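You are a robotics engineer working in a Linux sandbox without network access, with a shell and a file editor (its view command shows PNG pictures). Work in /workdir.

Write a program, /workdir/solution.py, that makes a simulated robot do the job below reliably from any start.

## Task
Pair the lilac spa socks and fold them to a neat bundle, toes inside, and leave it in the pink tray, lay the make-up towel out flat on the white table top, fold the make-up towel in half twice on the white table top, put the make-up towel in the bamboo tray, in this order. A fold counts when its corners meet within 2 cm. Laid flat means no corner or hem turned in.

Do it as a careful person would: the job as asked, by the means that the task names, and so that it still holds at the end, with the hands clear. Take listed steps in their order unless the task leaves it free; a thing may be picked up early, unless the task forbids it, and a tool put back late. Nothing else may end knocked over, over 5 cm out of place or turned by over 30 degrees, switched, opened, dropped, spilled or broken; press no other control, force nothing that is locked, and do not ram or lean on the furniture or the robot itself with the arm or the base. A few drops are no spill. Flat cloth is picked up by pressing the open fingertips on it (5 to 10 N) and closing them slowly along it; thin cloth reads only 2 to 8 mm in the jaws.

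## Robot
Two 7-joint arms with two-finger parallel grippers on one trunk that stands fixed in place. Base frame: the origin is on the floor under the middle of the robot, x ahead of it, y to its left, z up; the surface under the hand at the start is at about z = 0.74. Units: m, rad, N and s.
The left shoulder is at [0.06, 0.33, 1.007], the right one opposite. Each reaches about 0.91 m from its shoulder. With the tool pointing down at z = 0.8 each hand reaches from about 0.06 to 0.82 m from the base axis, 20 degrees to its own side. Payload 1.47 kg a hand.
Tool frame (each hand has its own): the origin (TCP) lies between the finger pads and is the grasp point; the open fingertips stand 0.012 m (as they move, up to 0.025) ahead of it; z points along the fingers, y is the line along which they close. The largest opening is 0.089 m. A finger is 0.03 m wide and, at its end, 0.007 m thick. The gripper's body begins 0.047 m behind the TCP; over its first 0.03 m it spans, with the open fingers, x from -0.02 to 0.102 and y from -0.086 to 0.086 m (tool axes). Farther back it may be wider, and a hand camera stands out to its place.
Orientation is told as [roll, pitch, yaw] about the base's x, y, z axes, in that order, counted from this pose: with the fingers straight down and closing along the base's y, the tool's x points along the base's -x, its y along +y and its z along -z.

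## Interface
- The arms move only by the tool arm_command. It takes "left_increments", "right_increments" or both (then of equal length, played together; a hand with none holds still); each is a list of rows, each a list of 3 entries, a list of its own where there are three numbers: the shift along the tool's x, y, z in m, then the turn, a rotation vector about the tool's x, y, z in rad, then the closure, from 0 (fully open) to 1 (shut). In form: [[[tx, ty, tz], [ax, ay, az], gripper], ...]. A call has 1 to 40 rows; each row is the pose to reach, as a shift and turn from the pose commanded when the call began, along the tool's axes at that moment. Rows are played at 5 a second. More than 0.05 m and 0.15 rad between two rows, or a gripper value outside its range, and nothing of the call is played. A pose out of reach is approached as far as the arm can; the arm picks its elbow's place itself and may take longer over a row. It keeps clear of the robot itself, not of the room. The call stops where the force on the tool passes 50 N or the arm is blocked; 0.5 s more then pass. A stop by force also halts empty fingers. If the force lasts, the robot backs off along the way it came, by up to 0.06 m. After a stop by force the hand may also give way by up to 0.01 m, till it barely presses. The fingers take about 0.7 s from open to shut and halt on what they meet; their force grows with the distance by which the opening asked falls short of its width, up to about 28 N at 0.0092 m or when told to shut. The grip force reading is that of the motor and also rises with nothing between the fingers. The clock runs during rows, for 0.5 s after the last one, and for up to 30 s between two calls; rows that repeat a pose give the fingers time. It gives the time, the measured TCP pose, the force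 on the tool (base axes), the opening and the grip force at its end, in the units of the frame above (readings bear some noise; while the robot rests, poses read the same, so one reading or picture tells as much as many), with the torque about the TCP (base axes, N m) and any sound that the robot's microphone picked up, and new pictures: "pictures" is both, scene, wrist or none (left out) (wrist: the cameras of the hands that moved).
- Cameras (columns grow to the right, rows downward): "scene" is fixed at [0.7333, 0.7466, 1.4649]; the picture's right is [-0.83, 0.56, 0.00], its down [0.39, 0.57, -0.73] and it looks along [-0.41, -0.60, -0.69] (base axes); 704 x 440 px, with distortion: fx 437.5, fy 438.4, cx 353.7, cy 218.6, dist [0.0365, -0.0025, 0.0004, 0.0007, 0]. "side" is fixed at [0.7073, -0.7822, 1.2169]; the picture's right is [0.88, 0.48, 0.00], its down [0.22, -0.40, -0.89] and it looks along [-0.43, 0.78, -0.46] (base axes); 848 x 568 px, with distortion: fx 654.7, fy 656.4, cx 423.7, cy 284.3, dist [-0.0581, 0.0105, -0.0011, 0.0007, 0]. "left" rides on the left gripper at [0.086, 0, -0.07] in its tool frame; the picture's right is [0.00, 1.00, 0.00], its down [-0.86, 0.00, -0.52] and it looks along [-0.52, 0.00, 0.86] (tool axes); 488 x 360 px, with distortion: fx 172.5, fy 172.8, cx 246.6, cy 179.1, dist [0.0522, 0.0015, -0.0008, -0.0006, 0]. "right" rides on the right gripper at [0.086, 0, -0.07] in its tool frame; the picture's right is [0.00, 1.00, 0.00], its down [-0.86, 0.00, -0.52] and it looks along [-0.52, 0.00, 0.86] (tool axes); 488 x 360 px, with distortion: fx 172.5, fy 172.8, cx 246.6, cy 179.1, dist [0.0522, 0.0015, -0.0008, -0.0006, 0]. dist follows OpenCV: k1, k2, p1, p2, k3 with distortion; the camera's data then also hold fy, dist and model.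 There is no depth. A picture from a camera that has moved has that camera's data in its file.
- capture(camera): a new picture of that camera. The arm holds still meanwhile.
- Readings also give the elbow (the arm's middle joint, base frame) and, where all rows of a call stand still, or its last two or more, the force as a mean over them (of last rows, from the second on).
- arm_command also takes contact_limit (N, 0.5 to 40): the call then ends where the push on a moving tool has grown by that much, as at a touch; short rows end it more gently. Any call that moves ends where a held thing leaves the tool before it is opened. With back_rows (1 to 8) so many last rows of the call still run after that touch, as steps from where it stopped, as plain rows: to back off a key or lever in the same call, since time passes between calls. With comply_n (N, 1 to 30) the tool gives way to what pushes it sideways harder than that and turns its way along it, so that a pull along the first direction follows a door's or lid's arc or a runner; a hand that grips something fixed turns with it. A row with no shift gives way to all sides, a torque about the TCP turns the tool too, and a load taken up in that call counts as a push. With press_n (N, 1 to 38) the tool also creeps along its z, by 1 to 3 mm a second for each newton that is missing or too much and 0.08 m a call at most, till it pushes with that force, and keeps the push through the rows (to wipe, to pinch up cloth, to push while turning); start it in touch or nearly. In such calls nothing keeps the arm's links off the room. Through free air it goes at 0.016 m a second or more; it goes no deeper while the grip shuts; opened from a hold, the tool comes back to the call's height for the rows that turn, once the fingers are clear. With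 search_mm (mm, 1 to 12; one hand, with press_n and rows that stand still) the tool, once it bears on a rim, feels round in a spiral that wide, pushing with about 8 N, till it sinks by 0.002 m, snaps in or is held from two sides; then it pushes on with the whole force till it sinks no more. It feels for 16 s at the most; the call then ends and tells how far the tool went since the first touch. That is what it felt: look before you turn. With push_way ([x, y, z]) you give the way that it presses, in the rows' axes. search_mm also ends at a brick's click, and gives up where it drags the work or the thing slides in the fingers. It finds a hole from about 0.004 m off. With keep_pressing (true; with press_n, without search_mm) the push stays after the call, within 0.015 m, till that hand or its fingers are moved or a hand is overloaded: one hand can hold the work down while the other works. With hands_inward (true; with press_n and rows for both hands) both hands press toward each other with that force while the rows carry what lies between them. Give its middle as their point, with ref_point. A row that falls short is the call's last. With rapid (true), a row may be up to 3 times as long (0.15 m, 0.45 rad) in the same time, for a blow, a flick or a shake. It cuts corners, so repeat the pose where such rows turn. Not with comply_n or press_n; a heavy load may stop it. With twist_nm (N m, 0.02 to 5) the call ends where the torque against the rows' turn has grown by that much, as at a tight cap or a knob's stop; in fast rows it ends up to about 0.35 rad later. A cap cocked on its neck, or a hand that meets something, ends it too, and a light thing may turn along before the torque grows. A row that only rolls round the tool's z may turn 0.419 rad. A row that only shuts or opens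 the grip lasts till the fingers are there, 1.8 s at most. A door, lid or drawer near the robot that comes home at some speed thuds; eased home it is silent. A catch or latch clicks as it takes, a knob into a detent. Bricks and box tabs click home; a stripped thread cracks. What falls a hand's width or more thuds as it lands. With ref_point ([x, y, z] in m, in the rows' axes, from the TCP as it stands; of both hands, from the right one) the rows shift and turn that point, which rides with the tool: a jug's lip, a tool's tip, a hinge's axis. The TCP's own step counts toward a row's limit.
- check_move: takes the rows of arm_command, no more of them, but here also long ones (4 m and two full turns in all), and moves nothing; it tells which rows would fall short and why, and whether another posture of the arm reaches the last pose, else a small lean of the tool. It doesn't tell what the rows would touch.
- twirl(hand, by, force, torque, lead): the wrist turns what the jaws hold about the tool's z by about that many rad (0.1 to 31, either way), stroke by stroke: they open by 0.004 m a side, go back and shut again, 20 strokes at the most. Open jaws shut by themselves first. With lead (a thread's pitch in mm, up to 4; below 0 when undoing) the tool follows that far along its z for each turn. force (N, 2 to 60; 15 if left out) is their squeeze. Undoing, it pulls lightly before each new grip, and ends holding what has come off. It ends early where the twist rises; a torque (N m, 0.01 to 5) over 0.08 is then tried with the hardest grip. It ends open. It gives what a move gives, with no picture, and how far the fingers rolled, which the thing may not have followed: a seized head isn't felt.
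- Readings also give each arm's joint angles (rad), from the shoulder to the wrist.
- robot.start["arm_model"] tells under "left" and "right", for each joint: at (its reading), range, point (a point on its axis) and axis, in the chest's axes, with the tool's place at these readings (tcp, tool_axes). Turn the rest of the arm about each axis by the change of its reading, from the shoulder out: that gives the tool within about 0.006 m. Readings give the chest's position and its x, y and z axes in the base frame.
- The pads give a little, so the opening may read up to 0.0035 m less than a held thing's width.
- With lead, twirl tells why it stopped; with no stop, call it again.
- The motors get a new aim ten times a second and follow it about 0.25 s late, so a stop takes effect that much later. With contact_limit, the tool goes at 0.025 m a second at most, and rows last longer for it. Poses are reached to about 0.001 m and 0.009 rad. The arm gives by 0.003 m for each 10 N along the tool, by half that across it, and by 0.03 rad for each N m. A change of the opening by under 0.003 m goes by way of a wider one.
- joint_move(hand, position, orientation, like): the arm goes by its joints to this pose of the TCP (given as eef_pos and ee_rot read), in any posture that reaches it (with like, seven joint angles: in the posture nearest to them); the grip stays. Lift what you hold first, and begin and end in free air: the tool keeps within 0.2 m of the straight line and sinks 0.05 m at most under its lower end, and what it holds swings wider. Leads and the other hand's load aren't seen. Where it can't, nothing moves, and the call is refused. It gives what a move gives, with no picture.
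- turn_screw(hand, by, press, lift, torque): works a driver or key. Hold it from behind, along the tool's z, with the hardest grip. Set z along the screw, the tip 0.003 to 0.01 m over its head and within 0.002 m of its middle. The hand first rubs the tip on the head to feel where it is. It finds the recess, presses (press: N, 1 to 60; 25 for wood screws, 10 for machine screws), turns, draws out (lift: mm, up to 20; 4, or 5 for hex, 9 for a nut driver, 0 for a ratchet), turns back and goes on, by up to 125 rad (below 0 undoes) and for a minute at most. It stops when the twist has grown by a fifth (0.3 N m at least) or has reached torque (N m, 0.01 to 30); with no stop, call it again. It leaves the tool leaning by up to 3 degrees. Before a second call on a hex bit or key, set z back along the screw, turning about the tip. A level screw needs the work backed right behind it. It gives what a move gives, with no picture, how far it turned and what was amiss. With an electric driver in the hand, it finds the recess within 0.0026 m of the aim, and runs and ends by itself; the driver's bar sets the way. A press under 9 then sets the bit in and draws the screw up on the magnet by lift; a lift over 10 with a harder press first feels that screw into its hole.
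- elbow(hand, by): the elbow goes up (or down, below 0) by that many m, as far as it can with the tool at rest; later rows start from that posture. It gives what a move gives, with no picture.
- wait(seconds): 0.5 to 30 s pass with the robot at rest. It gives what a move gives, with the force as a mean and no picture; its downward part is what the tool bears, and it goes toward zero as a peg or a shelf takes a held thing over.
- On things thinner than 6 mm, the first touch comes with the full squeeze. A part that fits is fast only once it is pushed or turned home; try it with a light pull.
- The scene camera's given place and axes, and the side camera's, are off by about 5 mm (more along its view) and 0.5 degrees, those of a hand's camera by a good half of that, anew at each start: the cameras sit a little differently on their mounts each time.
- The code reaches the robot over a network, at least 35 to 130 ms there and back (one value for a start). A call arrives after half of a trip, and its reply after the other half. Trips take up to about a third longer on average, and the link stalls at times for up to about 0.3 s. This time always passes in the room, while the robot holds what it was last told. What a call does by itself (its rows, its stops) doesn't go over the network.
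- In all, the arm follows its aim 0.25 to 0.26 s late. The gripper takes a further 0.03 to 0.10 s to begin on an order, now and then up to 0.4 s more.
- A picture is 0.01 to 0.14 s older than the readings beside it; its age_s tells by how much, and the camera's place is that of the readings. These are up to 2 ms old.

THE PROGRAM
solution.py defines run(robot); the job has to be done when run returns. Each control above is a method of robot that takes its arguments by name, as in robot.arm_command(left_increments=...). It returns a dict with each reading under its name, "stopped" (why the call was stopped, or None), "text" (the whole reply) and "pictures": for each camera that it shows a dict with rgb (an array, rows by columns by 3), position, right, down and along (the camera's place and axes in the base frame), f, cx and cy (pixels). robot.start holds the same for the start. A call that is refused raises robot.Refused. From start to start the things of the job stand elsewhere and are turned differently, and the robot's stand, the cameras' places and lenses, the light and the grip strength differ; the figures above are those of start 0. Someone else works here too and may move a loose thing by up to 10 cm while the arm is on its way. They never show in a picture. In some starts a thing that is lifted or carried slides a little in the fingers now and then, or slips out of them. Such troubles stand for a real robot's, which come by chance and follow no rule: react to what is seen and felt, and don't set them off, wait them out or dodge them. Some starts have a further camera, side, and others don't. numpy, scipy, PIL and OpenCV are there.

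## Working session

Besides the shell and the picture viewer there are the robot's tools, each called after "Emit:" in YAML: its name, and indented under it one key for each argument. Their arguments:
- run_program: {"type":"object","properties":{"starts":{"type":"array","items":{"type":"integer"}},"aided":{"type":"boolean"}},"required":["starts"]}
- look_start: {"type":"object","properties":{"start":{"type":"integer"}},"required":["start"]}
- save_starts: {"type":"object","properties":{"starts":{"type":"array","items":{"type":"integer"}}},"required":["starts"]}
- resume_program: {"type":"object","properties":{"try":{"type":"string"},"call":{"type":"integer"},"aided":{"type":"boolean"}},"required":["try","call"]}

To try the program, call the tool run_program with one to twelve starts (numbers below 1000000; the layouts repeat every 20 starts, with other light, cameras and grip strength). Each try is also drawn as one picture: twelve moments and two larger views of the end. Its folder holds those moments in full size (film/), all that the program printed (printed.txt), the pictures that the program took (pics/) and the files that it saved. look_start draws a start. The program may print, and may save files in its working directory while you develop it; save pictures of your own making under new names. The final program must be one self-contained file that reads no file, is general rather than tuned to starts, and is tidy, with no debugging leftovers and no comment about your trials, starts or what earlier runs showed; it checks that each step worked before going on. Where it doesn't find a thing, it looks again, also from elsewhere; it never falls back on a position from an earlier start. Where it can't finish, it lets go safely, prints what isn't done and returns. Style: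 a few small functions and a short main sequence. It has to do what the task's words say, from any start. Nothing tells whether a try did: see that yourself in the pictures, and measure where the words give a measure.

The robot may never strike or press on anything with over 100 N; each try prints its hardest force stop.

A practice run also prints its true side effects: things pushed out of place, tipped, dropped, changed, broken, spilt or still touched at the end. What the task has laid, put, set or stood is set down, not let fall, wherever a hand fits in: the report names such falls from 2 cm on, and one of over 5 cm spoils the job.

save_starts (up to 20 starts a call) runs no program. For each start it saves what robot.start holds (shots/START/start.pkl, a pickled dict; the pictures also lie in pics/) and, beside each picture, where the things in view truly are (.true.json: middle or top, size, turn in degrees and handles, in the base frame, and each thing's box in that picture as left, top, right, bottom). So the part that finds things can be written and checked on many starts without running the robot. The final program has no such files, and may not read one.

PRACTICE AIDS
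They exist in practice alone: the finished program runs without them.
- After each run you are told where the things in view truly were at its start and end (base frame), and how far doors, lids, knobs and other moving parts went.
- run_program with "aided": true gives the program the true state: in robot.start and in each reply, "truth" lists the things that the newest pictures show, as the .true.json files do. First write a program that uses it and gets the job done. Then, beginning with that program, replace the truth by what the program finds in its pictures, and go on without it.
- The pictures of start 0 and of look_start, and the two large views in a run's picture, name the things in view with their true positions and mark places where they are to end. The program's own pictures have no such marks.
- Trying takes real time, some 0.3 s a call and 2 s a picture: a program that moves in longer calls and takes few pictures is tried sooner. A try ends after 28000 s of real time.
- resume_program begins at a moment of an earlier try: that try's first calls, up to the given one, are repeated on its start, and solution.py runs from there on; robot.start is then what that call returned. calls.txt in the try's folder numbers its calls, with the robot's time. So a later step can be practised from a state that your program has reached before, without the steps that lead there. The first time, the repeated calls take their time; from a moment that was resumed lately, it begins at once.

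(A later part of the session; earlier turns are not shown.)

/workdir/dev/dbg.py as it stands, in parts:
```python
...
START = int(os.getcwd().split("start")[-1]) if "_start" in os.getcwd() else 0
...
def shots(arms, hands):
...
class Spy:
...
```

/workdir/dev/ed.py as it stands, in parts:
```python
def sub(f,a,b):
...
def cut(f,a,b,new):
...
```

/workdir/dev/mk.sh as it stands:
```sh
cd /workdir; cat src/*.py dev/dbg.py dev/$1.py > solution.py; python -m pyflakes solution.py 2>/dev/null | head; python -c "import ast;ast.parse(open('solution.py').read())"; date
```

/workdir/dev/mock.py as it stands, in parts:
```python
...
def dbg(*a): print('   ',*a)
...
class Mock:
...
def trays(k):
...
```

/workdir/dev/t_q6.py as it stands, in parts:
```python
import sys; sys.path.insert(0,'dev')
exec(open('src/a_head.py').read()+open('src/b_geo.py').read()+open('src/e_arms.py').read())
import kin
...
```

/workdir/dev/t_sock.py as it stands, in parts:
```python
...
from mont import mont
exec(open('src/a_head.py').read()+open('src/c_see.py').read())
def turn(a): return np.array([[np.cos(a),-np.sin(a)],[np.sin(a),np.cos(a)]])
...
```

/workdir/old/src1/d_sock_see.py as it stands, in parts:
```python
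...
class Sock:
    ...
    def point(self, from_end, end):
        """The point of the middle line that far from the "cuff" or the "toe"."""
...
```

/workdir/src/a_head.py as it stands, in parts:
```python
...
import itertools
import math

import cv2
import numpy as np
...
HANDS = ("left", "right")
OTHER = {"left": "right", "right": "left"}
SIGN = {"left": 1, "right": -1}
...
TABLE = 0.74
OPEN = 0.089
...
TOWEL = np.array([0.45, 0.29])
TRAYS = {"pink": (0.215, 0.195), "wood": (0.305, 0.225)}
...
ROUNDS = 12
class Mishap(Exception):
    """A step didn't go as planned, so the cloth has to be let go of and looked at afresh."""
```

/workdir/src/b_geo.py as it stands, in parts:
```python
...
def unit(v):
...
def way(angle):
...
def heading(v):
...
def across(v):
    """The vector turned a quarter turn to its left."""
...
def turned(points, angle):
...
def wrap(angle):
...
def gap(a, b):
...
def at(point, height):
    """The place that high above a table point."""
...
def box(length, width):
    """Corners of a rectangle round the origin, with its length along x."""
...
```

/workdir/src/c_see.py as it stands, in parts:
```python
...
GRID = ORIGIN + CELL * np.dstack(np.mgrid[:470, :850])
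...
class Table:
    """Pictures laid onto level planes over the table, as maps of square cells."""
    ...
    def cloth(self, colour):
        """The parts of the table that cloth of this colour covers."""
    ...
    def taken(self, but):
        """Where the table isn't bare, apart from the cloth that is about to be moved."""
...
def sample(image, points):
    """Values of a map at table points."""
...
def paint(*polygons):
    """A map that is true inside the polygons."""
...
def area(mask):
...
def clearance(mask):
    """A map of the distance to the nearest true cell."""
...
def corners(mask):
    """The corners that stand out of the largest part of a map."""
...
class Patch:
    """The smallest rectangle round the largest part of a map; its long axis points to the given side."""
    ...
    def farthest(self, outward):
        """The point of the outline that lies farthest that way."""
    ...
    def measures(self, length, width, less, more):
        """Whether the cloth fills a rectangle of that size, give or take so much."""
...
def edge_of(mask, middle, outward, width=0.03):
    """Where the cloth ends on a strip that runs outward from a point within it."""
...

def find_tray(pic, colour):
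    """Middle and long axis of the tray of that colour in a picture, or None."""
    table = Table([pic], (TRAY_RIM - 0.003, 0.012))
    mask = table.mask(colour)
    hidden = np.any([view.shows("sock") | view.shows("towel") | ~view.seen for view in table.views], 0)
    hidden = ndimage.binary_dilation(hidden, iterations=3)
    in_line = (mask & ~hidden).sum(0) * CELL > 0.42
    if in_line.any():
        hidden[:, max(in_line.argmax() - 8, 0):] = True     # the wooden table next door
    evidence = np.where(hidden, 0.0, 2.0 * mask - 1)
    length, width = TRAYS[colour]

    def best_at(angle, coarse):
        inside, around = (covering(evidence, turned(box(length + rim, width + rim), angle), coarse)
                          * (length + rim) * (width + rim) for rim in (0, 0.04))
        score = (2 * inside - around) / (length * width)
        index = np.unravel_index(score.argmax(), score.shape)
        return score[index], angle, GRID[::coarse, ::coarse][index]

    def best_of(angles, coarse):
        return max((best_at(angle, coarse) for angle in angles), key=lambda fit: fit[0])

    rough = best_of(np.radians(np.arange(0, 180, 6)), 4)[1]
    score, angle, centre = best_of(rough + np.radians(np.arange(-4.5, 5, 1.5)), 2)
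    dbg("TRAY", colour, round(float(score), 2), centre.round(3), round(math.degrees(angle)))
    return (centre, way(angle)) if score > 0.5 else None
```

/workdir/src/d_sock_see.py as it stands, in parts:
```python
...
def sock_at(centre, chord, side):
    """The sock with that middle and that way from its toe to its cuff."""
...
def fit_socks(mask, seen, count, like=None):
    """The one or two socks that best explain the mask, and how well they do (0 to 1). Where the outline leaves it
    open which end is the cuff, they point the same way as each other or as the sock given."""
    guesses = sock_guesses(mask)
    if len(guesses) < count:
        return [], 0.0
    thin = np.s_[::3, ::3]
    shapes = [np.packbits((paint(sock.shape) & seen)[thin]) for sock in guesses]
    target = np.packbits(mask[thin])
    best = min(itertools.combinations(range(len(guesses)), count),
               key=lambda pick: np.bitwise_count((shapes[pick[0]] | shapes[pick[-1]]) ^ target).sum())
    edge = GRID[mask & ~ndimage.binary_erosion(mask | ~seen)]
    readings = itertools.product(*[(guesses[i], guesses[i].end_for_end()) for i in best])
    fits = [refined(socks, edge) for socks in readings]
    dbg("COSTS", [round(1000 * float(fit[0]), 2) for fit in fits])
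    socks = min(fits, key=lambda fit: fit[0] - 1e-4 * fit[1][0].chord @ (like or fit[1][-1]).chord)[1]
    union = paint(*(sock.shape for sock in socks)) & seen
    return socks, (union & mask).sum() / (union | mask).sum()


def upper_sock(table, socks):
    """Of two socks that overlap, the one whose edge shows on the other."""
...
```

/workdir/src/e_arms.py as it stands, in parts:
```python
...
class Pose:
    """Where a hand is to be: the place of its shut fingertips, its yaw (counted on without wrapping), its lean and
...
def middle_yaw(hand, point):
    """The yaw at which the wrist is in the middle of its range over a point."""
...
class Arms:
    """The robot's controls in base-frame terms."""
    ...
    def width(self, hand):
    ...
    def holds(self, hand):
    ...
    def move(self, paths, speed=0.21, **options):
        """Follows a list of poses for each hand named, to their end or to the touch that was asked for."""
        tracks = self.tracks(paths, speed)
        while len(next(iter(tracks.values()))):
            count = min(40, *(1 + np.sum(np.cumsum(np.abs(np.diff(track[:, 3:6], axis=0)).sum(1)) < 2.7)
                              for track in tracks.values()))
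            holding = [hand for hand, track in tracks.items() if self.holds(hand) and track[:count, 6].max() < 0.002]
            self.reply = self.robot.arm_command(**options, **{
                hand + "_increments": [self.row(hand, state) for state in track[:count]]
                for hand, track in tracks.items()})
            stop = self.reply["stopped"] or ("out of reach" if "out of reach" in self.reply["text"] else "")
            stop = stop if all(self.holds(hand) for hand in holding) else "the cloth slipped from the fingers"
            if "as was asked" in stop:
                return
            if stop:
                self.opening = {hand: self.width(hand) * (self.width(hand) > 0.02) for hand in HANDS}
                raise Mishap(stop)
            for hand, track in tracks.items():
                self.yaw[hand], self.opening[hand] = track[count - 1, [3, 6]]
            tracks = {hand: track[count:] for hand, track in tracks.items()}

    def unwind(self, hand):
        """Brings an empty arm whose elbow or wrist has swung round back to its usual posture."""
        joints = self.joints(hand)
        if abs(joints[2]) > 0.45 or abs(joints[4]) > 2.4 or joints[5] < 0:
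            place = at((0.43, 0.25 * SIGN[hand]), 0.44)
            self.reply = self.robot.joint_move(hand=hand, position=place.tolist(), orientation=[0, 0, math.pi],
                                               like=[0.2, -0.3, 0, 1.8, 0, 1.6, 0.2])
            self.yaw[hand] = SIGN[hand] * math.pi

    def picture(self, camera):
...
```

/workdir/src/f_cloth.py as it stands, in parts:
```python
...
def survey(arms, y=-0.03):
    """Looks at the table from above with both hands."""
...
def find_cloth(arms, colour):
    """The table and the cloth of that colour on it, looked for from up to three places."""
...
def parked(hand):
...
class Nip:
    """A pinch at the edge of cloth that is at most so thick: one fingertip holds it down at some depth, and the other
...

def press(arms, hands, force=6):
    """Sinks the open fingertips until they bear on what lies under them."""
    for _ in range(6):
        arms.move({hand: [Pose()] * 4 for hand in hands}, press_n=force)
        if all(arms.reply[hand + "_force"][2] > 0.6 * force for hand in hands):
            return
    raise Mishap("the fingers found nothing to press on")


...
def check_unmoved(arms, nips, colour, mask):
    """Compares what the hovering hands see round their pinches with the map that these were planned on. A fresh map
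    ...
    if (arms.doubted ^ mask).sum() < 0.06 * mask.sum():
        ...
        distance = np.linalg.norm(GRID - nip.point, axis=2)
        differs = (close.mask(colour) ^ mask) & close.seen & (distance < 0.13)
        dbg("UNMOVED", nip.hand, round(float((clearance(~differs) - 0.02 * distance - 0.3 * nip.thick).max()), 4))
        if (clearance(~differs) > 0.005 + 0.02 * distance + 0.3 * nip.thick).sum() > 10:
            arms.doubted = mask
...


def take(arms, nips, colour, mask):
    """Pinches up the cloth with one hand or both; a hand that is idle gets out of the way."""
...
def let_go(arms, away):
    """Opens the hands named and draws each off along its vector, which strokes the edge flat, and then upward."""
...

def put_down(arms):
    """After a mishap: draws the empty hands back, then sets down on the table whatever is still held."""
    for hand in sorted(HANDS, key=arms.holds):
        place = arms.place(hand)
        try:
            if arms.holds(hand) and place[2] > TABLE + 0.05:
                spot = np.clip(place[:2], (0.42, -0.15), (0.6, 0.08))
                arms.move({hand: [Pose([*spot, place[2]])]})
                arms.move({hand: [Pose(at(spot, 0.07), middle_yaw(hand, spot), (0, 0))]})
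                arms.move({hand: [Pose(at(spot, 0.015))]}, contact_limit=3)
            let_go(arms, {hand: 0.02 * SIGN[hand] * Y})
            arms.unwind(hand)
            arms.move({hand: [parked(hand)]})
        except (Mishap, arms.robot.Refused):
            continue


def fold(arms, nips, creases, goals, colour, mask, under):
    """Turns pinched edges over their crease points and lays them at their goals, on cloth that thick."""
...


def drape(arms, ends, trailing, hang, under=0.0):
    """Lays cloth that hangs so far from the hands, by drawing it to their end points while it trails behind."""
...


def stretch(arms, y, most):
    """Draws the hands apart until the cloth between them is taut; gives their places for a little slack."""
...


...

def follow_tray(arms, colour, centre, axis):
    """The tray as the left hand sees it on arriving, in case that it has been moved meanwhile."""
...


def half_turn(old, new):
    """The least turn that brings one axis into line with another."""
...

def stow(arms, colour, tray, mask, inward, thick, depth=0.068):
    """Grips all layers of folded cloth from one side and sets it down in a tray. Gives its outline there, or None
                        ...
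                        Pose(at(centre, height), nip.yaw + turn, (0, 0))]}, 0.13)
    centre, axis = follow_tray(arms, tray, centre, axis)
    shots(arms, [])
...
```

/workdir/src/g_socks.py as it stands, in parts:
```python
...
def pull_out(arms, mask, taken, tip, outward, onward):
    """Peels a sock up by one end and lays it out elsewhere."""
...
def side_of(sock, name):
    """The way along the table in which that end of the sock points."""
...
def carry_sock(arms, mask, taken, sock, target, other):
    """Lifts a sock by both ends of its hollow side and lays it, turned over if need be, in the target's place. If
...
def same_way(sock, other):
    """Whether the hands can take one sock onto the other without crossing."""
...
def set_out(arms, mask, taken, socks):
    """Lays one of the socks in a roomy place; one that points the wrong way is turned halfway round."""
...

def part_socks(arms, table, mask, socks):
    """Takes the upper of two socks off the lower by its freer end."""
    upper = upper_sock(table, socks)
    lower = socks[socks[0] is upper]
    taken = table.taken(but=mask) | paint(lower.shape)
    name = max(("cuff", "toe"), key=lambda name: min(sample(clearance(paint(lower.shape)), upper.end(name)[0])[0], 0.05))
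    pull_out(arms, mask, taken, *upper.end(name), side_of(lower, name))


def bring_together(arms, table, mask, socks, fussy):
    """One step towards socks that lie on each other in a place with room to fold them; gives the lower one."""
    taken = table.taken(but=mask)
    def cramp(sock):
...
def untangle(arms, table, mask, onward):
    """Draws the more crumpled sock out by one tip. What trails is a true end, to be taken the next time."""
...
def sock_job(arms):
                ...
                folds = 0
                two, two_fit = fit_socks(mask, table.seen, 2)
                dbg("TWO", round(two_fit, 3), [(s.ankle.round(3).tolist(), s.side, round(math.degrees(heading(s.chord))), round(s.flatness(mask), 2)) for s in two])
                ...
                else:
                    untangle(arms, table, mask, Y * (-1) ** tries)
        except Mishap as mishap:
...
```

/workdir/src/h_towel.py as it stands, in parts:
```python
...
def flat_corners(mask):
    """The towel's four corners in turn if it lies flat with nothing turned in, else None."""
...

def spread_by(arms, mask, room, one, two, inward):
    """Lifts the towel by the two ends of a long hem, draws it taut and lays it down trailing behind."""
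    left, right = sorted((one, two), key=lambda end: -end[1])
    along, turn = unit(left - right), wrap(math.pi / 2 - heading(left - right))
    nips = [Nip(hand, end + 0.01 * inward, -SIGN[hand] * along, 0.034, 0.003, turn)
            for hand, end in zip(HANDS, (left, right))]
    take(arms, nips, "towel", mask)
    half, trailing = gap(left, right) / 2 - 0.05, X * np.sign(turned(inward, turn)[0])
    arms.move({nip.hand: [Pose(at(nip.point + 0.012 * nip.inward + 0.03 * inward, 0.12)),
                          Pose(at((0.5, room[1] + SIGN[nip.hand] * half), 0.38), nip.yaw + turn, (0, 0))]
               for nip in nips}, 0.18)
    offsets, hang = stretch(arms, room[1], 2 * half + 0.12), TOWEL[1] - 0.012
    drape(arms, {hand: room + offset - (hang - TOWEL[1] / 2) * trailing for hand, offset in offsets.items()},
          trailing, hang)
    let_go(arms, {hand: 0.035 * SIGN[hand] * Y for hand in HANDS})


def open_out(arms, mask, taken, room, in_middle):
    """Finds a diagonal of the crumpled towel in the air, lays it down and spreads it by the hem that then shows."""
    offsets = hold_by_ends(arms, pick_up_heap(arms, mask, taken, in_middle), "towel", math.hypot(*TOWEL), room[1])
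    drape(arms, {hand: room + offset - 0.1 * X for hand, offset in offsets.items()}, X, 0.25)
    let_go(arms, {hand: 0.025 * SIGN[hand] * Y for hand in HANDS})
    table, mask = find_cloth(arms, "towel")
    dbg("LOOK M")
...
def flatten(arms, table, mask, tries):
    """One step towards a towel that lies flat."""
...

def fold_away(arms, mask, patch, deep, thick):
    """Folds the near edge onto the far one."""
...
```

```bash
cd /workdir && mkdir -p old/src4 && cp src/* old/src4/ && cat > /tmp/p.py <<'E'
exec(open('/workdir/dev/ed.py').read())
# socks: known direction
sub('d_sock_see.py','''Where the outline leaves it
    open which end is the cuff, they point the same way as each other or as the sock given."""''','''If a sock is given, they are
    known to point its way."""''')
sub('d_sock_see.py','''    socks = min(fits, key=lambda fit: fit[0] - 1e-4 * fit[1][0].chord @ (like or fit[1][-1]).chord)[1]
''','''    socks = min(fits, key=lambda fit: fit[0] + sum(sock.chord @ like.chord < 0 for sock in fit[1] if like))[1]
''')
cut('g_socks.py','def part_socks','def bring_together','''def part_socks(arms, table, mask, socks):
    """Takes the upper of two socks off the lower by its freer end and lays it out the same way; gives the lower."""
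    upper = upper_sock(table, socks)
    lower = socks[socks[0] is upper]
    off_lower = clearance(paint(lower.shape))
    name = max(("cuff", "toe"), key=lambda name: min(sample(off_lower, upper.end(name)[0])[0], 0.05))
    pull_out(arms, mask, table.taken(but=mask) | paint(lower.shape), *upper.end(name), side_of(lower, name))
    return lower


''')
sub('g_socks.py','''with room to fold them; gives the lower one."""''','''with room to fold them. Gives a sock whose way
    both now share, if they do."""''')
sub('g_socks.py','''        part_socks(arms, table, mask, socks)
    elif same_way(sock, base) and (cramp(base) < 1 or not fussy):
        carry_sock(arms, mask, taken, sock, base, base)
    else:
        set_out(arms, mask, taken, socks)
    return base
''','''        return part_socks(arms, table, mask, socks)
    if same_way(sock, base) and (cramp(base) < 1 or not fussy):
        carry_sock(arms, mask, taken, sock, base, base)
        return base
    set_out(arms, mask, taken, socks)
    return base if sock.chord @ base.chord > 0.3 else None
''')
sub('g_socks.py','fit_socks(mask, table.seen, 2)','fit_socks(mask, table.seen, 2, pair)')
sub('g_socks.py','''                    untangle(arms, table, mask, Y * (-1) ** tries)''','''                    pair = untangle(arms, table, mask, Y * (-1) ** tries)''')
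# trays
sub('c_see.py','''def find_tray(pic, colour):
    """Middle and long axis of the tray of that colour in a picture, or None."""''','''def find_tray(pic, colour, last=None):
    """Middle and long axis of the tray of that colour in a picture, or None. Those of the last sighting stand unless
    the picture shows them to be wrong."""''')
sub('c_see.py','''    length, width = TRAYS[colour]

''','''    length, width = TRAYS[colour]
    if last:
        bare = (evidence < 0) & paint(last[0] + turned(box(length - 0.02, width - 0.02), heading(last[1])))
        dbg("BARE", round(area(bare), 4))
        if area(bare) < 0.003:
            return last

''')
sub('c_see.py','return (centre, way(angle)) if score > 0.5 else None\n\n\n','return (centre, way(angle)) if score > 0.3 and not (last and gap(centre, last[0]) > 0.13) else last\n')
cut('f_cloth.py','def follow_tray','def half_turn','')
sub('f_cloth.py','centre, axis = follow_tray(arms, tray, centre, axis)','centre, axis = find_tray(arms.picture("left"), tray, (centre, axis))')
# moving: a lost-grip report while the cloth is still held
cut('e_arms.py','            stop = self.reply["stopped"]','    def unwind','''            stop = self.reply["stopped"] or ("out of reach" if "out of reach" in self.reply["text"] else "")
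            stop = stop if all(self.holds(hand) for hand in holding) else "the cloth slipped from the fingers"
            if "as was asked" in stop:
                return
            if stop and "left the tool" not in stop:
                self.opening = {hand: self.width(hand) * (self.width(hand) > 0.02) for hand in HANDS}
                raise Mishap(stop)
            count = int(re.search(r"row (\\d+)", stop)[1]) if stop else count
            for hand, track in tracks.items():
                self.yaw[hand], self.opening[hand] = track[count - 1, [3, 6]]
            tracks = self.tracks({hand: [Pose(*np.split(state, [3, 4, 6])) for state in track[count:]]
                                  for hand, track in tracks.items()}, 0.24)

''')
sub('a_head.py','import math\n','import math\nimport re\n')
sub('e_arms.py','while len(next(iter(tracks.values()))):','while all(len(track) for track in tracks.values()):')
cut('f_cloth.py','def put_down','def fold(','''def put_down(arms):
    """After a mishap: draws the empty or lower hand back, then sets down on the table whatever is still held."""
    for hand in sorted(HANDS, key=lambda hand: (arms.holds(hand), arms.place(hand)[2])):
        place = arms.place(hand)
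        try:
            if arms.holds(hand) and not arms.holds(OTHER[hand]) and place[2] > TABLE + 0.05:
                spot = np.clip(place[:2], (0.42, -0.15), (0.6, 0.08))
                arms.move({hand: [Pose([*spot, place[2]])]})
                arms.move({hand: [Pose(at(spot, 0.07), middle_yaw(hand, spot), (0, 0))]})
                arms.move({hand: [Pose(at(spot, 0.015))]}, contact_limit=3)
            let_go(arms, {hand: (0.02 if arms.place(hand)[2] < TABLE + 0.1 else 0.12) * SIGN[hand] * Y})
            arms.unwind(hand)
            arms.move({hand: [parked(hand)]})
        except (Mishap, arms.robot.Refused):
            continue


''')
sub('f_cloth.py','(distance < 0.13)','(distance < (0.13 if nip.thick else 0.26))')
sub('f_cloth.py','> 0.005 + 0.02 * distance','> 0.008 + 0.02 * distance')
sub('f_cloth.py','def press(arms','''class Pleat(Nip):
    """A pinch within flat cloth: both fingertips slide alike, so that the ridge rises right over the point."""

    def __init__(self, hand, point, square, opening):
        super().__init__(hand, point - 0.012 * square - (opening / 2 - 0.024) * square, square, opening - 0.012, 0.0)

    def pose(self, inner, opening):
        return super().pose(inner - np.r_[(self.opening - opening) / 2 * self.inward, 0], opening)


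def press(arms''')
sub('f_cloth.py','point - 0.012 * square - (opening / 2 - 0.024) * square','point - (opening / 2 - 0.012) * square')
cut('f_cloth.py','def drape','def stretch','''def drape(arms, ends, trailing, hang, under=0.0, run_up=0.08, lean=0.3, yaws={}):
    """Lays cloth that hangs so far from the hands, by drawing it to their end points while it trails behind."""
    arms.move({hand: [Pose(at(end + (hang + run_up) * trailing, hang + 0.06 - 0.3 * (run_up - 0.08)), None, lean * trailing), Pose(), Pose()]
               for hand, end in ends.items()}, 0.17)
    shots(arms, [])
    arms.move({hand: [Pose(at(end + (hang - 0.03) * trailing, hang - 0.03), None, lean * trailing),
                      Pose(at(end + 0.03 * trailing, under + 0.025), None, 0.67 * lean * trailing),
                      Pose(at(end, under + 0.01), yaws.get(hand))] for hand, end in ends.items()}, 0.14)
    shots(arms, [])


''')
cut('h_towel.py','def spread_by','def open_out','''def spread_by(arms, mask, room, one, two, inward):
    """Lifts the towel by the two ends of a long hem, draws it taut and lays it down trailing behind."""
    kind = arms.variant[0]
    left, right = sorted((one, two), key=lambda end: -end[1])
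    along, turn = unit(left - right), wrap(math.pi / 2 - heading(left - right))
    nips = [Nip(hand, end + 0.005 * inward, -SIGN[hand] * along, 0.03, 0.003, turn) if kind == "A" else
            Nip(hand, end - 0.014 * SIGN[hand] * along, inward, 0.03, 0.003, turn) if kind == "B" else
            Nip(hand, end, unit(inward - SIGN[hand] * along), 0.032, 0.003, turn)
            for hand, end in zip(HANDS, (left, right))]
    take(arms, nips, "towel", mask)
    half, trailing = gap(left, right) / 2 - 0.05, X * np.sign(turned(inward, turn)[0]) * (-1 if kind in "BC" else 1)
    yaws = {nip.hand: nip.yaw + turn for nip in nips}
    splay = {hand: -SIGN[hand] * trailing[0] * 0.35 * (kind == "A") for hand in HANDS}
    arms.move({nip.hand: [Pose(at(nip.point - 0.008 * SIGN[nip.hand] * along + 0.03 * inward, 0.12), nip.yaw + splay[nip.hand]),
                          Pose(at((0.5, room[1] + SIGN[nip.hand] * half), 0.38), yaws[nip.hand] + splay[nip.hand], (0, 0))]
               for nip in nips}, 0.18)
    offsets, hang = stretch(arms, room[1], 2 * half + 0.12), TOWEL[1] - {"A": 0.008, "B": 0.022}.get(kind, 0.018)
    drape(arms, {hand: room + offset - (hang - TOWEL[1] / 2) * trailing for hand, offset in offsets.items()},
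          trailing, hang, 0.0, 0.14, {"A": -0.4, "B": 0.55, "C": 0.45, "D": 0.0}[kind], yaws)
    let_go(arms, {hand: 0.035 * {"A": SIGN[hand] * Y, "B": -trailing}.get(kind, unit(SIGN[hand] * Y - trailing)) for hand in HANDS})


''')
cut('h_towel.py','def fold_away',None,'''def middles(patch, axis):
    """The middles of the two edges of a rectangle of cloth that run along an axis."""
    return np.array([(patch.farthest(side + axis) + patch.farthest(side - axis)) / 2
                     for side in (across(axis), -across(axis))])


def sight_middles(arms, centre, axis):
    """The same for the towel, seen from two opposite sides so that the camera's errors cancel."""
    sights = []
    for yaw in heading(across(axis)) % math.pi + np.array([0, math.pi]) - math.pi * (heading(across(axis)) % math.pi > 2.5):
        arms.move({"left": [Pose(at(centre, 0.31), yaw, (0, 0), OPEN)], "right": [parked("right")]})
        mask = Table([arms.picture("left")]).cloth("towel")
        if not mask.any():
            raise Mishap("the towel isn't where it was expected")
        sights.append(middles(Patch(mask), axis))
    dbg("SIGHTS", np.round(sights, 4).tolist())
    return np.mean(sights, 0)


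def fold_hanging(arms, mask, patch, onward, opening):
    """Lifts the towel by the middles of its long edges, so that its halves hang together, and lays it down with
    the crease pointing onward."""
    ends = sorted(sight_middles(arms, patch.centre, onward), key=lambda end: -end[0] - end[1])
    dbg("MIDDLES", middles(patch, onward).round(4).tolist())
    ways = dict(zip(HANDS, (unit(ends[0] - ends[1]), unit(ends[1] - ends[0]))))
    points = {hand: edge_of(mask, end - 0.04 * ways[hand], ways[hand]) - 0.013 * ways[hand] - 0.06 * opening * onward
              for hand, end in zip(HANDS, ends)}
    take(arms, [Pleat(hand, point, onward, opening) for hand, point in points.items()], "towel", mask)
    hang = patch.length / 2 - 0.015
    points = {hand: point - 0.002 * ways[hand] for hand, point in points.items()}
    arms.move({hand: [Pose(at(point, hang + 0.06), None, (0, 0))] for hand, point in points.items()}, 0.13)
    drape(arms, {hand: point + 0.45 * hang * onward for hand, point in points.items()}, -onward, hang, 0.0, 0.1, 0.5)
    let_go(arms, {hand: 0.03 * onward for hand in HANDS})


def inspect(arms, patch):
    for spot, yaw in ((patch.centre + [0.05, -0.09], -math.pi), (patch.centre + [0.02, -0.09], -1.5 * math.pi)):
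        arms.move({"right": [Pose(at(spot, 0.1), yaw, (0, 0), OPEN)]})
        arms.picture("right")
    arms.move({"right": [Pose(at(spot, 0.3))]})


def towel_job(arms):
    """Spreads, folds and stows the towel; each round does the step that its present shape calls for."""
    folds = 0
    for tries in range(ROUNDS):
        try:
            table, mask = find_cloth(arms, "towel")
            patch, found = Patch(mask), flat_corners(mask)
            dbg("LOOK", arms.robot.n, folds, round(area(mask), 4), round(patch.length, 3), round(patch.width, 3), round(patch.filled, 2), [(round(c.angle), round(1000 * c.missing)) for c in corners(mask)])
            if found and tries >= 3 or (tries >= 5 and area(mask) > 0.11 and patch.filled > 0.88):
                folds = 1
                fold_hanging(arms, mask, patch, patch.axis, 0.036)
            elif folds >= 1 and patch.measures(TOWEL[1], TOWEL[0] / 2, 0.04, 0.035):
                folds = 2
                fold_hanging(arms, mask, patch, -Patch(mask, X).axis, 0.048)
            elif folds == 2 and patch.length < 0.27 and patch.width < 0.19:
                inspect(arms, patch)
                stow(arms, "towel", "wood", mask, -across(patch.axis), 0.008, {"s": 0.035, "d": 0.055}[arms.variant[1]])
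                return True
            else:
                folds = 0
                flatten(arms, table, mask, tries)
        except Mishap as mishap:
            dbg("MISHAP", mishap)
            put_down(arms)
    return False


''')
E
python /tmp/p.py && cat > dev/tow.py <<'E'

def dump_socks(arms):
    for _ in range(3):
        table = survey(arms); mask = table.cloth("sock") & (GRID[..., 1] < 0.3) & (GRID[..., 1] > -0.33)
        if area(mask) < 0.02: return
        socks, _ = fit_socks(mask, table.seen, 2 if area(mask) > 0.045 else 1)
        socks = sorted(socks, key=lambda s: s.ankle[0])
        spots = {h: max((s.ankle + 0.13 * s.leg, s.ankle + 0.12 * s.foot), key=lambda p: SIGN[h] * p[1]) for h, s in zip(HANDS, socks)}
        arms.move({h: [Pose(at(p, 0.12), None, (0, 0), 0.05), Pose(at(p, 0.01))] for h, p in spots.items()})
        press(arms, list(spots))
        arms.move({h: [Pose(opening=o) for o in (0.035, 0.02, 0.008, 0)] for h in spots}, press_n=6)
        goal = {"left": (0.33, 0.47), "right": (0.42, -0.6)}
        try:
            arms.move({h: [Pose(at(p, 0.36)), Pose(at(goal[h], 0.36)), Pose(at(goal[h], 0.1)), Pose(opening=OPEN), Pose(at(goal[h], 0.3))] for h, p in spots.items()}, 0.24)
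        except Mishap:
            put_down(arms)

def run(robot):
    try:
        arms = Arms(Spy(robot))
        dump_socks(arms)
        arms.variant = VARIANTS[START]
        dbg("VARIANT", arms.variant)
        print(arms.variant, towel_job(arms))
    except SystemExit_:
        print("capped")
    except Exception:
        dbg(traceback.format_exc()); raise

VARIANTS = dict(zip([120, 122, 123, 124, 125, 126, 127, 128, 129, 132, 137, 139], ["As", "Bd", "Cs", "Dd", "Ad", "Bs", "Cd", "Ds", "As", "Bd", "Cs", "Bs"]))
E
cat > dev/t_mock.py <<'E'
exec(open('/workdir/dev/mock.py').read())
def setup(polys,k=0):
    m=Mock(k,len(sys.argv)>1); m.polys=trays(k)+polys; A=Arms(m); return (m,A)+find_cloth(A,polys[0][0])
tw=np.array([0.5,-0.08])+turned(box(0.45,0.29),1.5)
m,A,T,mask=setup([('towel',tw)]); p=Patch(mask)
c=sorted([c.point for c in corners(mask)],key=lambda p:p[0])
for v in 'ABCD':
    for pts,i in ((c[:2],X),(c[2:],-X)):
        A.variant=v; spread_by(A,mask,np.array([0.5,-0.08]),*pts,i); print(v,m.t)
survey(A); fold_hanging(A,mask,p,p.axis,0.036); print(m.t)
m,A,T,mask=setup([('towel',np.array([0.5,-0.08])+turned(box(0.225,0.29),1.5))]); fold_hanging(A,mask,Patch(mask),-Patch(mask,X).axis,0.048); print(m.t)
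m,A,T,mask=setup([('towel',np.array([0.5,-0.08])+turned(box(0.225,0.145),1.5))],19); p=Patch(mask); inspect(A,p); stow(A,'towel','wood',mask,-across(p.axis),0.008,0.035); print(m.t)
exec(open('/workdir/dev/tow.py').read())
a,b=sock_at(np.array([0.33,0.05]),way(1.9),-1),sock_at(np.array([0.6,0.0]),way(1.3),1)
m,A,T,mask=setup([('sock',a.shape),('sock',b.shape)]); dump_socks(A); print(m.t)
E
sh dev/mk.sh tow; time python dev/t_mock.py 2>&1 | grep -v 'UNMOVED\|THICK' | cut -c1-170
```

```text
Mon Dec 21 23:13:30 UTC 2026
    SPAN 0.4682721691817412
A 32.00000000000001
    SPAN 0.46556924178786574
A 56.400000000000006
    SPAN 0.4682721691817412
B 81.6
    SPAN 0.46556924178786574
B 104.6
    SPAN 0.4682721691817412
C 131.0
    SPAN 0.46556924178786574
C 156.60000000000002
    SPAN 0.4682721691817412
D 181.80000000000004
    SPAN 0.46556924178786574
D 207.00000000000006
    SIGHTS [[[0.3567, -0.0701], [0.6429, -0.0901]], [[0.3566, -0.0711], [0.6428, -0.0903]]]
    MIDDLES [[0.3574, -0.069], [0.6449, -0.0904]]
243.40000000000012
    SIGHTS [[[0.4921, -0.1911], [0.5088, 0.0302]], [[0.492, -0.1896], [0.508, 0.0311]]]
    MIDDLES [[0.4924, -0.1915], [0.5082, 0.0313]]
39.199999999999996
    TRAY wood 1.05 [0.8   0.484] 38
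    BARE 0.0061
    TRAY wood 1.0 [0.816 0.496] 38
    TRAY wood end [0.816 0.496] 0.017 [0.223, 0.107, np.float64(0.712), 0.231, 0.149, np.float64(0.979)]
46.599999999999994
    COSTS [0.43, 1.32, 1.26, 2.15]
    COSTS [0.43, 1.32, 1.26, 2.15]
    COSTS [0.43, 1.32, 1.26, 2.15]
53.79999999999999
real	0m29.741s
user	0m26.364s
sys	0m1.610s
```

```bash
cd /workdir && sh dev/mk.sh tow && tail -5 solution.py && grep -n '^CAP' dev/dbg.py && ls runs | tail -2
```

```text
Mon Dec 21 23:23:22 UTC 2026
        print("capped")
    except Exception:
        dbg(traceback.format_exc()); raise

VARIANTS = dict(zip([120, 122, 123, 124, 125, 126, 127, 128, 129, 132, 137, 139], ["As", "Bd", "Cs", "Dd", "Ad", "Bs", "Cd", "Ds", "As", "Bd", "Cs", "Bs"]))
13:CAP = 4000
012_start118
012_start119
```

Emit:
run_program:
  starts: [120,122,123,124,125,126,127,128,129,132,137,139]
  aided: true

```text
start 120: the program ran to its end; ended at 341 s after 199 calls; force stops 1, the hardest at 50 N; side effects: none; picture: runs/013_start120/film.png
truly, at the start (base frame, m): pink tray top [0.316, 0.382, 0.746], turned -83.0 degrees; lilac spa sock middle [0.583, -0.013, 0.743]; lilac spa sock middle [0.325, 0.016, 0.743]; make-up towel middle [0.328, -0.29, 0.761]; white table top top [0.584, -0.1, 0.74], turned -90.0 degrees; bamboo tray top [0.569, 0.375, 0.746], turned -90.0 degrees; pink tray middle [0.316, 0.382, 0.757], turned -83.0 degrees; bamboo tray middle [0.569, 0.375, 0.757], turned -90.0 degrees
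truly, at the end (base frame, m): pink tray top [0.316, 0.382, 0.746], turned -83.0 degrees; lilac spa sock middle [0.438, -0.59, 0.794]; lilac spa sock middle [0.345, 0.462, 0.775]; make-up towel middle [0.572, 0.249, 0.772]; white table top top [0.584, -0.1, 0.74], turned -90.0 degrees; bamboo tray top [0.569, 0.375, 0.746], turned -90.0 degrees; bamboo tray middle [0.569, 0.375, 0.757], turned -90.0 degrees; pink tray middle [0.316, 0.382, 0.757], turned -83.0 degrees; folded blue t-shirt middle [0.388, -0.584, 0.769], turned -89.0 degrees
As True

start 122: the program ran to its end; ended at 514 s after 258 calls; force stops 0; side effects: none; picture: runs/013_start122/film.png
truly, at the start (base frame, m): pink tray top [0.41, 0.383, 0.746], turned -92.0 degrees; lilac spa sock middle [0.633, 0.057, 0.743]; lilac spa sock middle [0.376, 0.061, 0.743]; make-up towel middle [0.399, -0.264, 0.761]; white table top top [0.634, -0.05, 0.74], turned -90.0 degrees; bamboo tray top [0.836, 0.583, 0.746], turned 107.0 degrees; pink tray middle [0.41, 0.383, 0.757], turned -92.0 degrees; green t-shirt middle [0.762, -0.49, 0.785]; folded blue t-shirt middle [0.438, -0.534, 0.769], turned -89.0 degrees; folded grey t-shirt middle [0.455, -0.529, 0.749], turned -91.0 degrees
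truly, at the end (base frame, m): pink tray top [0.41, 0.383, 0.746], turned -92.0 degrees; lilac spa sock middle [0.439, -0.593, 0.793]; lilac spa sock middle [0.351, 0.467, 0.761]; make-up towel middle [0.85, 0.572, 0.762]; white table top top [0.634, -0.05, 0.74], turned -90.0 degrees; bamboo tray top [0.836, 0.583, 0.746], turned 107.0 degrees; bamboo tray middle [0.836, 0.583, 0.757], turned 107.0 degrees; folded blue t-shirt middle [0.438, -0.534, 0.769], turned -89.0 degrees; folded grey t-shirt middle [0.455, -0.529, 0.749], turned -91.0 degrees
Bd True

start 123: the program ran to its end; ended at 434 s after 226 calls; force stops 1, the hardest at 50 N; side effects: none; picture: runs/013_start123/film.png
truly, at the start (base frame, m): pink tray top [0.361, 0.381, 0.746], turned -85.0 degrees; lilac spa sock middle [0.424, 0.012, 0.743]; lilac spa sock middle [0.634, 0.017, 0.743]; make-up towel middle [0.44, -0.282, 0.762]; white table top top [0.634, -0.1, 0.74], turned -90.0 degrees; bamboo tray top [0.619, 0.375, 0.746], turned -90.0 degrees; pink tray middle [0.361, 0.381, 0.757], turned -85.0 degrees; folded blue t-shirt middle [0.438, -0.584, 0.769], turned -89.0 degrees
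truly, at the end (base frame, m): pink tray top [0.361, 0.381, 0.746], turned -85.0 degrees; lilac spa sock middle [0.32, 0.463, 0.775]; lilac spa sock middle [0.434, -0.587, 0.798]; make-up towel middle [0.64, 0.365, 0.771]; white table top top [0.634, -0.1, 0.74], turned -90.0 degrees; bamboo tray top [0.613, 0.375, 0.746], turned -90.0 degrees; bamboo tray middle [0.613, 0.375, 0.757], turned -90.0 degrees; pink tray middle [0.361, 0.381, 0.757], turned -85.0 degrees; folded blue t-shirt middle [0.438, -0.584, 0.769], turned -89.0 degrees
Cs True

start 124: the program ran to its end; ended at 534 s after 285 calls; force stops 0; side effects: spa towel is still touched; picture: runs/013_start124/film.png
truly, at the start (base frame, m): pink tray top [0.379, 0.394, 0.746], turned -92.0 degrees; lilac spa sock middle [0.336, 0.062, 0.743]; lilac spa sock middle [0.614, 0.103, 0.743]; make-up towel middle [0.384, -0.246, 0.761]; white table top top [0.634, -0.05, 0.74], turned -90.0 degrees; bamboo tray top [0.619, 0.425, 0.746], turned -90.0 degrees; pink tray middle [0.379, 0.394, 0.757], turned -92.0 degrees; bamboo tray middle [0.619, 0.425, 0.757], turned -90.0 degrees; folded blue t-shirt middle [0.438, -0.534, 0.769], turned -89.0 degrees; folded grey t-shirt middle [0.455, -0.529, 0.749], turned -91.0 degrees
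truly, at the end (base frame, m): pink tray top [0.379, 0.394, 0.746], turned -92.0 degrees; lilac spa sock middle [0.311, 0.46, 0.77]; lilac spa sock middle [0.433, -0.594, 0.799]; make-up towel middle [0.432, -0.058, 0.746]; white table top top [0.634, -0.05, 0.74], turned -90.0 degrees; bamboo tray top [0.619, 0.425, 0.746], turned -90.0 degrees; pink tray middle [0.379, 0.394, 0.757], turned -92.0 degrees; folded grey t-shirt middle [0.455, -0.529, 0.749], turned -91.0 degrees; folded blue t-shirt middle [0.438, -0.534, 0.769], turned -89.0 degrees; bamboo tray middle [0.619, 0.425, 0.757], turned -90.0 degrees; green t-shirt middle [0.762, -0.49, 0.785]
capped

start 125: the program ran to its end; ended at 650 s after 346 calls; force stops 0; side effects: spa towel is still touched; picture: runs/013_start125/film.png
truly, at the start (base frame, m): pink tray top [0.332, 0.287, 0.746], turned -92.0 degrees; lilac spa sock middle [0.373, -0.049, 0.743]; lilac spa sock middle [0.584, -0.047, 0.743]; make-up towel middle [0.348, -0.364, 0.762]; white table top top [0.584, -0.15, 0.74], turned -90.0 degrees; bamboo tray top [0.574, 0.326, 0.746], turned -91.0 degrees; pink tray middle [0.332, 0.287, 0.757], turned -92.0 degrees; bamboo tray middle [0.574, 0.326, 0.757], turned -91.0 degrees; folded blue t-shirt middle [0.388, -0.634, 0.769], turned -89.0 degrees; folded grey t-shirt middle [0.405, -0.629, 0.749], turned -91.0 degrees; green t-shirt middle [0.712, -0.59, 0.785]
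truly, at the end (base frame, m): pink tray top [0.332, 0.287, 0.746], turned -92.0 degrees; lilac spa sock middle [0.344, 0.462, 0.756]; lilac spa sock middle [0.398, -0.602, 0.794]; make-up towel middle [0.535, -0.099, 0.763]; white table top top [0.584, -0.15, 0.74], turned -90.0 degrees; bamboo tray top [0.574, 0.326, 0.746], turned -91.0 degrees
capped

start 126: the program ran to its end; ended at 435 s after 237 calls; force stops 1, the hardest at 56 N; side effects: none; picture: runs/013_start126/film.png
truly, at the start (base frame, m): pink tray top [0.354, 0.369, 0.746], turned -76.0 degrees; lilac spa sock middle [0.583, 0.002, 0.743]; lilac spa sock middle [0.325, 0.031, 0.743]; make-up towel middle [0.367, -0.295, 0.761]; white table top top [0.584, -0.1, 0.74], turned -90.0 degrees; bamboo tray top [0.797, 0.491, 0.746], turned -117.0 degrees; green t-shirt middle [0.712, -0.54, 0.785]; folded blue t-shirt middle [0.388, -0.584, 0.769], turned -89.0 degrees; pink tray middle [0.354, 0.369, 0.757], turned -76.0 degrees; folded grey t-shirt middle [0.405, -0.579, 0.749], turned -91.0 degrees
truly, at the end (base frame, m): pink tray top [0.354, 0.369, 0.746], turned -76.0 degrees; lilac spa sock middle [0.403, -0.6, 0.799]; lilac spa sock middle [0.31, 0.462, 0.776]; make-up towel middle [0.8, 0.485, 0.762]; white table top top [0.584, -0.1, 0.74], turned -90.0 degrees; bamboo tray top [0.793, 0.493, 0.746], turned -117.0 degrees; bamboo tray middle [0.793, 0.493, 0.757], turned -117.0 degrees; folded blue t-shirt middle [0.388, -0.584, 0.769], turned -89.0 degrees
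Bs True

start 127: the program ran to its end; ended at 646 s after 349 calls; force stops 1, the hardest at 51 N; side effects: spa towel is still touched; picture: runs/013_start127/film.png
truly, at the start (base frame, m): pink tray top [0.372, 0.402, 0.746], turned -102.0 degrees; lilac spa sock middle [0.286, 0.047, 0.743]; lilac spa sock middle [0.564, 0.059, 0.743]; make-up towel middle [0.37, -0.296, 0.762]; white table top top [0.584, -0.1, 0.74], turned -90.0 degrees; bamboo tray top [0.77, 0.42, 0.746], turned 123.0 degrees; pink tray middle [0.372, 0.402, 0.757], turned -102.0 degrees
truly, at the end (base frame, m): pink tray top [0.372, 0.402, 0.746], turned -102.0 degrees; lilac spa sock middle [0.309, 0.463, 0.77]; lilac spa sock middle [0.431, -0.596, 0.797]; make-up towel middle [0.52, -0.07, 0.757]; white table top top [0.584, -0.1, 0.74], turned -90.0 degrees; bamboo tray top [0.77, 0.42, 0.746], turned 123.0 degrees; folded blue t-shirt middle [0.388, -0.584, 0.769], turned -89.0 degrees
capped

start 128: the program ran to its end; ended at 379 s after 201 calls; force stops 0; side effects: none; picture: runs/013_start128/film.png
truly, at the start (base frame, m): pink tray top [0.37, 0.374, 0.746], turned -96.0 degrees; lilac spa sock middle [0.324, 0.071, 0.743]; lilac spa sock middle [0.584, 0.1, 0.743]; make-up towel middle [0.362, -0.248, 0.761]; white table top top [0.584, -0.05, 0.74], turned -90.0 degrees; bamboo tray top [0.755, 0.486, 0.746], turned -91.0 degrees; pink tray middle [0.37, 0.374, 0.757], turned -96.0 degrees; folded blue t-shirt middle [0.388, -0.534, 0.769], turned -89.0 degrees; folded grey t-shirt middle [0.405, -0.529, 0.749], turned -91.0 degrees; green t-shirt middle [0.712, -0.49, 0.785]
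truly, at the end (base frame, m): pink tray top [0.37, 0.374, 0.746], turned -96.0 degrees; lilac spa sock middle [0.311, 0.47, 0.776]; lilac spa sock middle [0.411, -0.597, 0.802]; make-up towel middle [0.759, 0.473, 0.769]; white table top top [0.584, -0.05, 0.74], turned -90.0 degrees; bamboo tray top [0.748, 0.487, 0.746], turned -90.0 degrees; bamboo tray middle [0.748, 0.487, 0.757], turned -90.0 degrees; folded blue t-shirt middle [0.388, -0.534, 0.769], turned -89.0 degrees; folded grey t-shirt middle [0.405, -0.529, 0.749], turned -91.0 degrees; pink tray middle [0.37, 0.374, 0.757], turned -96.0 degrees
Ds True

start 129: the program ran to its end; ended at 392 s after 221 calls; force stops 1, the hardest at 50 N; side effects: none; picture: runs/013_start129/film.png
truly, at the start (base frame, m): pink tray top [0.319, 0.4, 0.746], turned -87.0 degrees; lilac spa sock middle [0.324, 0.077, 0.743]; lilac spa sock middle [0.583, 0.076, 0.743]; make-up towel middle [0.347, -0.238, 0.762]; white table top top [0.584, -0.05, 0.74], turned -90.0 degrees; bamboo tray top [0.569, 0.425, 0.746], turned -90.0 degrees; pink tray middle [0.319, 0.4, 0.757], turned -87.0 degrees; bamboo tray middle [0.569, 0.425, 0.757], turned -90.0 degrees
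truly, at the end (base frame, m): pink tray top [0.319, 0.4, 0.746], turned -87.0 degrees; lilac spa sock middle [0.326, 0.46, 0.764]; lilac spa sock middle [0.432, -0.591, 0.796]; make-up towel middle [0.571, 0.414, 0.767]; white table top top [0.584, -0.05, 0.74], turned -90.0 degrees; bamboo tray middle [0.563, 0.425, 0.757], turned -90.0 degrees; pink tray middle [0.319, 0.4, 0.757], turned -87.0 degrees; folded blue t-shirt middle [0.388, -0.534, 0.769], turned -89.0 degrees; folded grey t-shirt middle [0.405, -0.529, 0.749], turned -91.0 degrees
As True

start 132: the program ran to its end; ended at 348 s after 204 calls; force stops 1, the hardest at 63 N; side effects: none; picture: runs/013_start132/film.png
truly, at the start (base frame, m): pink tray top [0.35, 0.409, 0.746], turned -90.0 degrees; lilac spa sock middle [0.424, 0.085, 0.743]; lilac spa sock middle [0.633, 0.06, 0.743]; make-up towel middle [0.413, -0.216, 0.761]; white table top top [0.634, -0.05, 0.74], turned -90.0 degrees; bamboo tray top [0.625, 0.433, 0.746], turned -92.0 degrees; green t-shirt middle [0.762, -0.49, 0.785]; pink tray middle [0.35, 0.409, 0.757], turned -90.0 degrees; folded blue t-shirt middle [0.438, -0.534, 0.769], turned -89.0 degrees; folded grey t-shirt middle [0.455, -0.529, 0.749], turned -91.0 degrees; bamboo tray middle [0.625, 0.433, 0.757], turned -92.0 degrees
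truly, at the end (base frame, m): pink tray top [0.35, 0.409, 0.746], turned -90.0 degrees; lilac spa sock middle [0.331, 0.468, 0.764]; lilac spa sock middle [0.441, -0.606, 0.795]; make-up towel middle [0.648, 0.429, 0.763]; white table top top [0.634, -0.05, 0.74], turned -90.0 degrees; bamboo tray top [0.625, 0.433, 0.746], turned -92.0 degrees; bamboo tray middle [0.625, 0.433, 0.757], turned -92.0 degrees; pink tray middle [0.35, 0.409, 0.757], turned -90.0 degrees; folded blue t-shirt middle [0.438, -0.534, 0.769], turned -89.0 degrees; folded grey t-shirt middle [0.455, -0.529, 0.749], turned -91.0 degrees
Bd True

start 137: the program ran to its end; ended at 574 s after 300 calls; force stops 0; side effects: none; picture: runs/013_start137/film.png
truly, at the start (base frame, m): pink tray top [0.384, 0.408, 0.746], turned -78.0 degrees; lilac spa sock middle [0.534, 0.021, 0.743]; lilac spa sock middle [0.325, 0.04, 0.743]; make-up towel middle [0.37, -0.287, 0.761]; white table top top [0.584, -0.1, 0.74], turned -90.0 degrees; bamboo tray top [0.781, 0.485, 0.746], turned -16.0 degrees; pink tray middle [0.384, 0.408, 0.757], turned -78.0 degrees
truly, at the end (base frame, m): pink tray top [0.384, 0.408, 0.746], turned -78.0 degrees; lilac spa sock middle [0.406, -0.591, 0.792]; lilac spa sock middle [0.359, 0.455, 0.761]; make-up towel middle [0.429, -0.053, 0.751]; white table top top [0.584, -0.1, 0.74], turned -90.0 degrees; bamboo tray top [0.781, 0.485, 0.746], turned -16.0 degrees; folded grey t-shirt middle [0.405, -0.579, 0.749], turned -91.0 degrees; folded blue t-shirt middle [0.388, -0.584, 0.769], turned -89.0 degrees; pink tray middle [0.384, 0.408, 0.757], turned -78.0 degrees
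capped

start 139: the program ran to its end; ended at 618 s after 334 calls; force stops 2, the hardest at 54 N; side effects: spa towel is still touched; picture: runs/013_start139/film.png
truly, at the start (base frame, m): pink tray top [0.452, 0.338, 0.746], turned -124.0 degrees; lilac spa sock middle [0.584, -0.031, 0.743]; lilac spa sock middle [0.423, -0.034, 0.743]; make-up towel middle [0.38, -0.348, 0.762]; white table top top [0.634, -0.15, 0.74], turned -90.0 degrees; bamboo tray top [0.813, 0.493, 0.746], turned 33.0 degrees; pink tray middle [0.452, 0.338, 0.757], turned -124.0 degrees; folded blue t-shirt middle [0.438, -0.634, 0.769], turned -89.0 degrees; folded grey t-shirt middle [0.455, -0.629, 0.749], turned -91.0 degrees
truly, at the end (base frame, m): pink tray top [0.452, 0.338, 0.746], turned -124.0 degrees; lilac spa sock middle [0.405, -0.588, 0.799]; lilac spa sock middle [0.318, 0.474, 0.755]; make-up towel middle [0.615, -0.064, 0.765]; white table top top [0.634, -0.15, 0.74], turned -90.0 degrees; bamboo tray top [0.813, 0.493, 0.746], turned 33.0 degrees
capped
```

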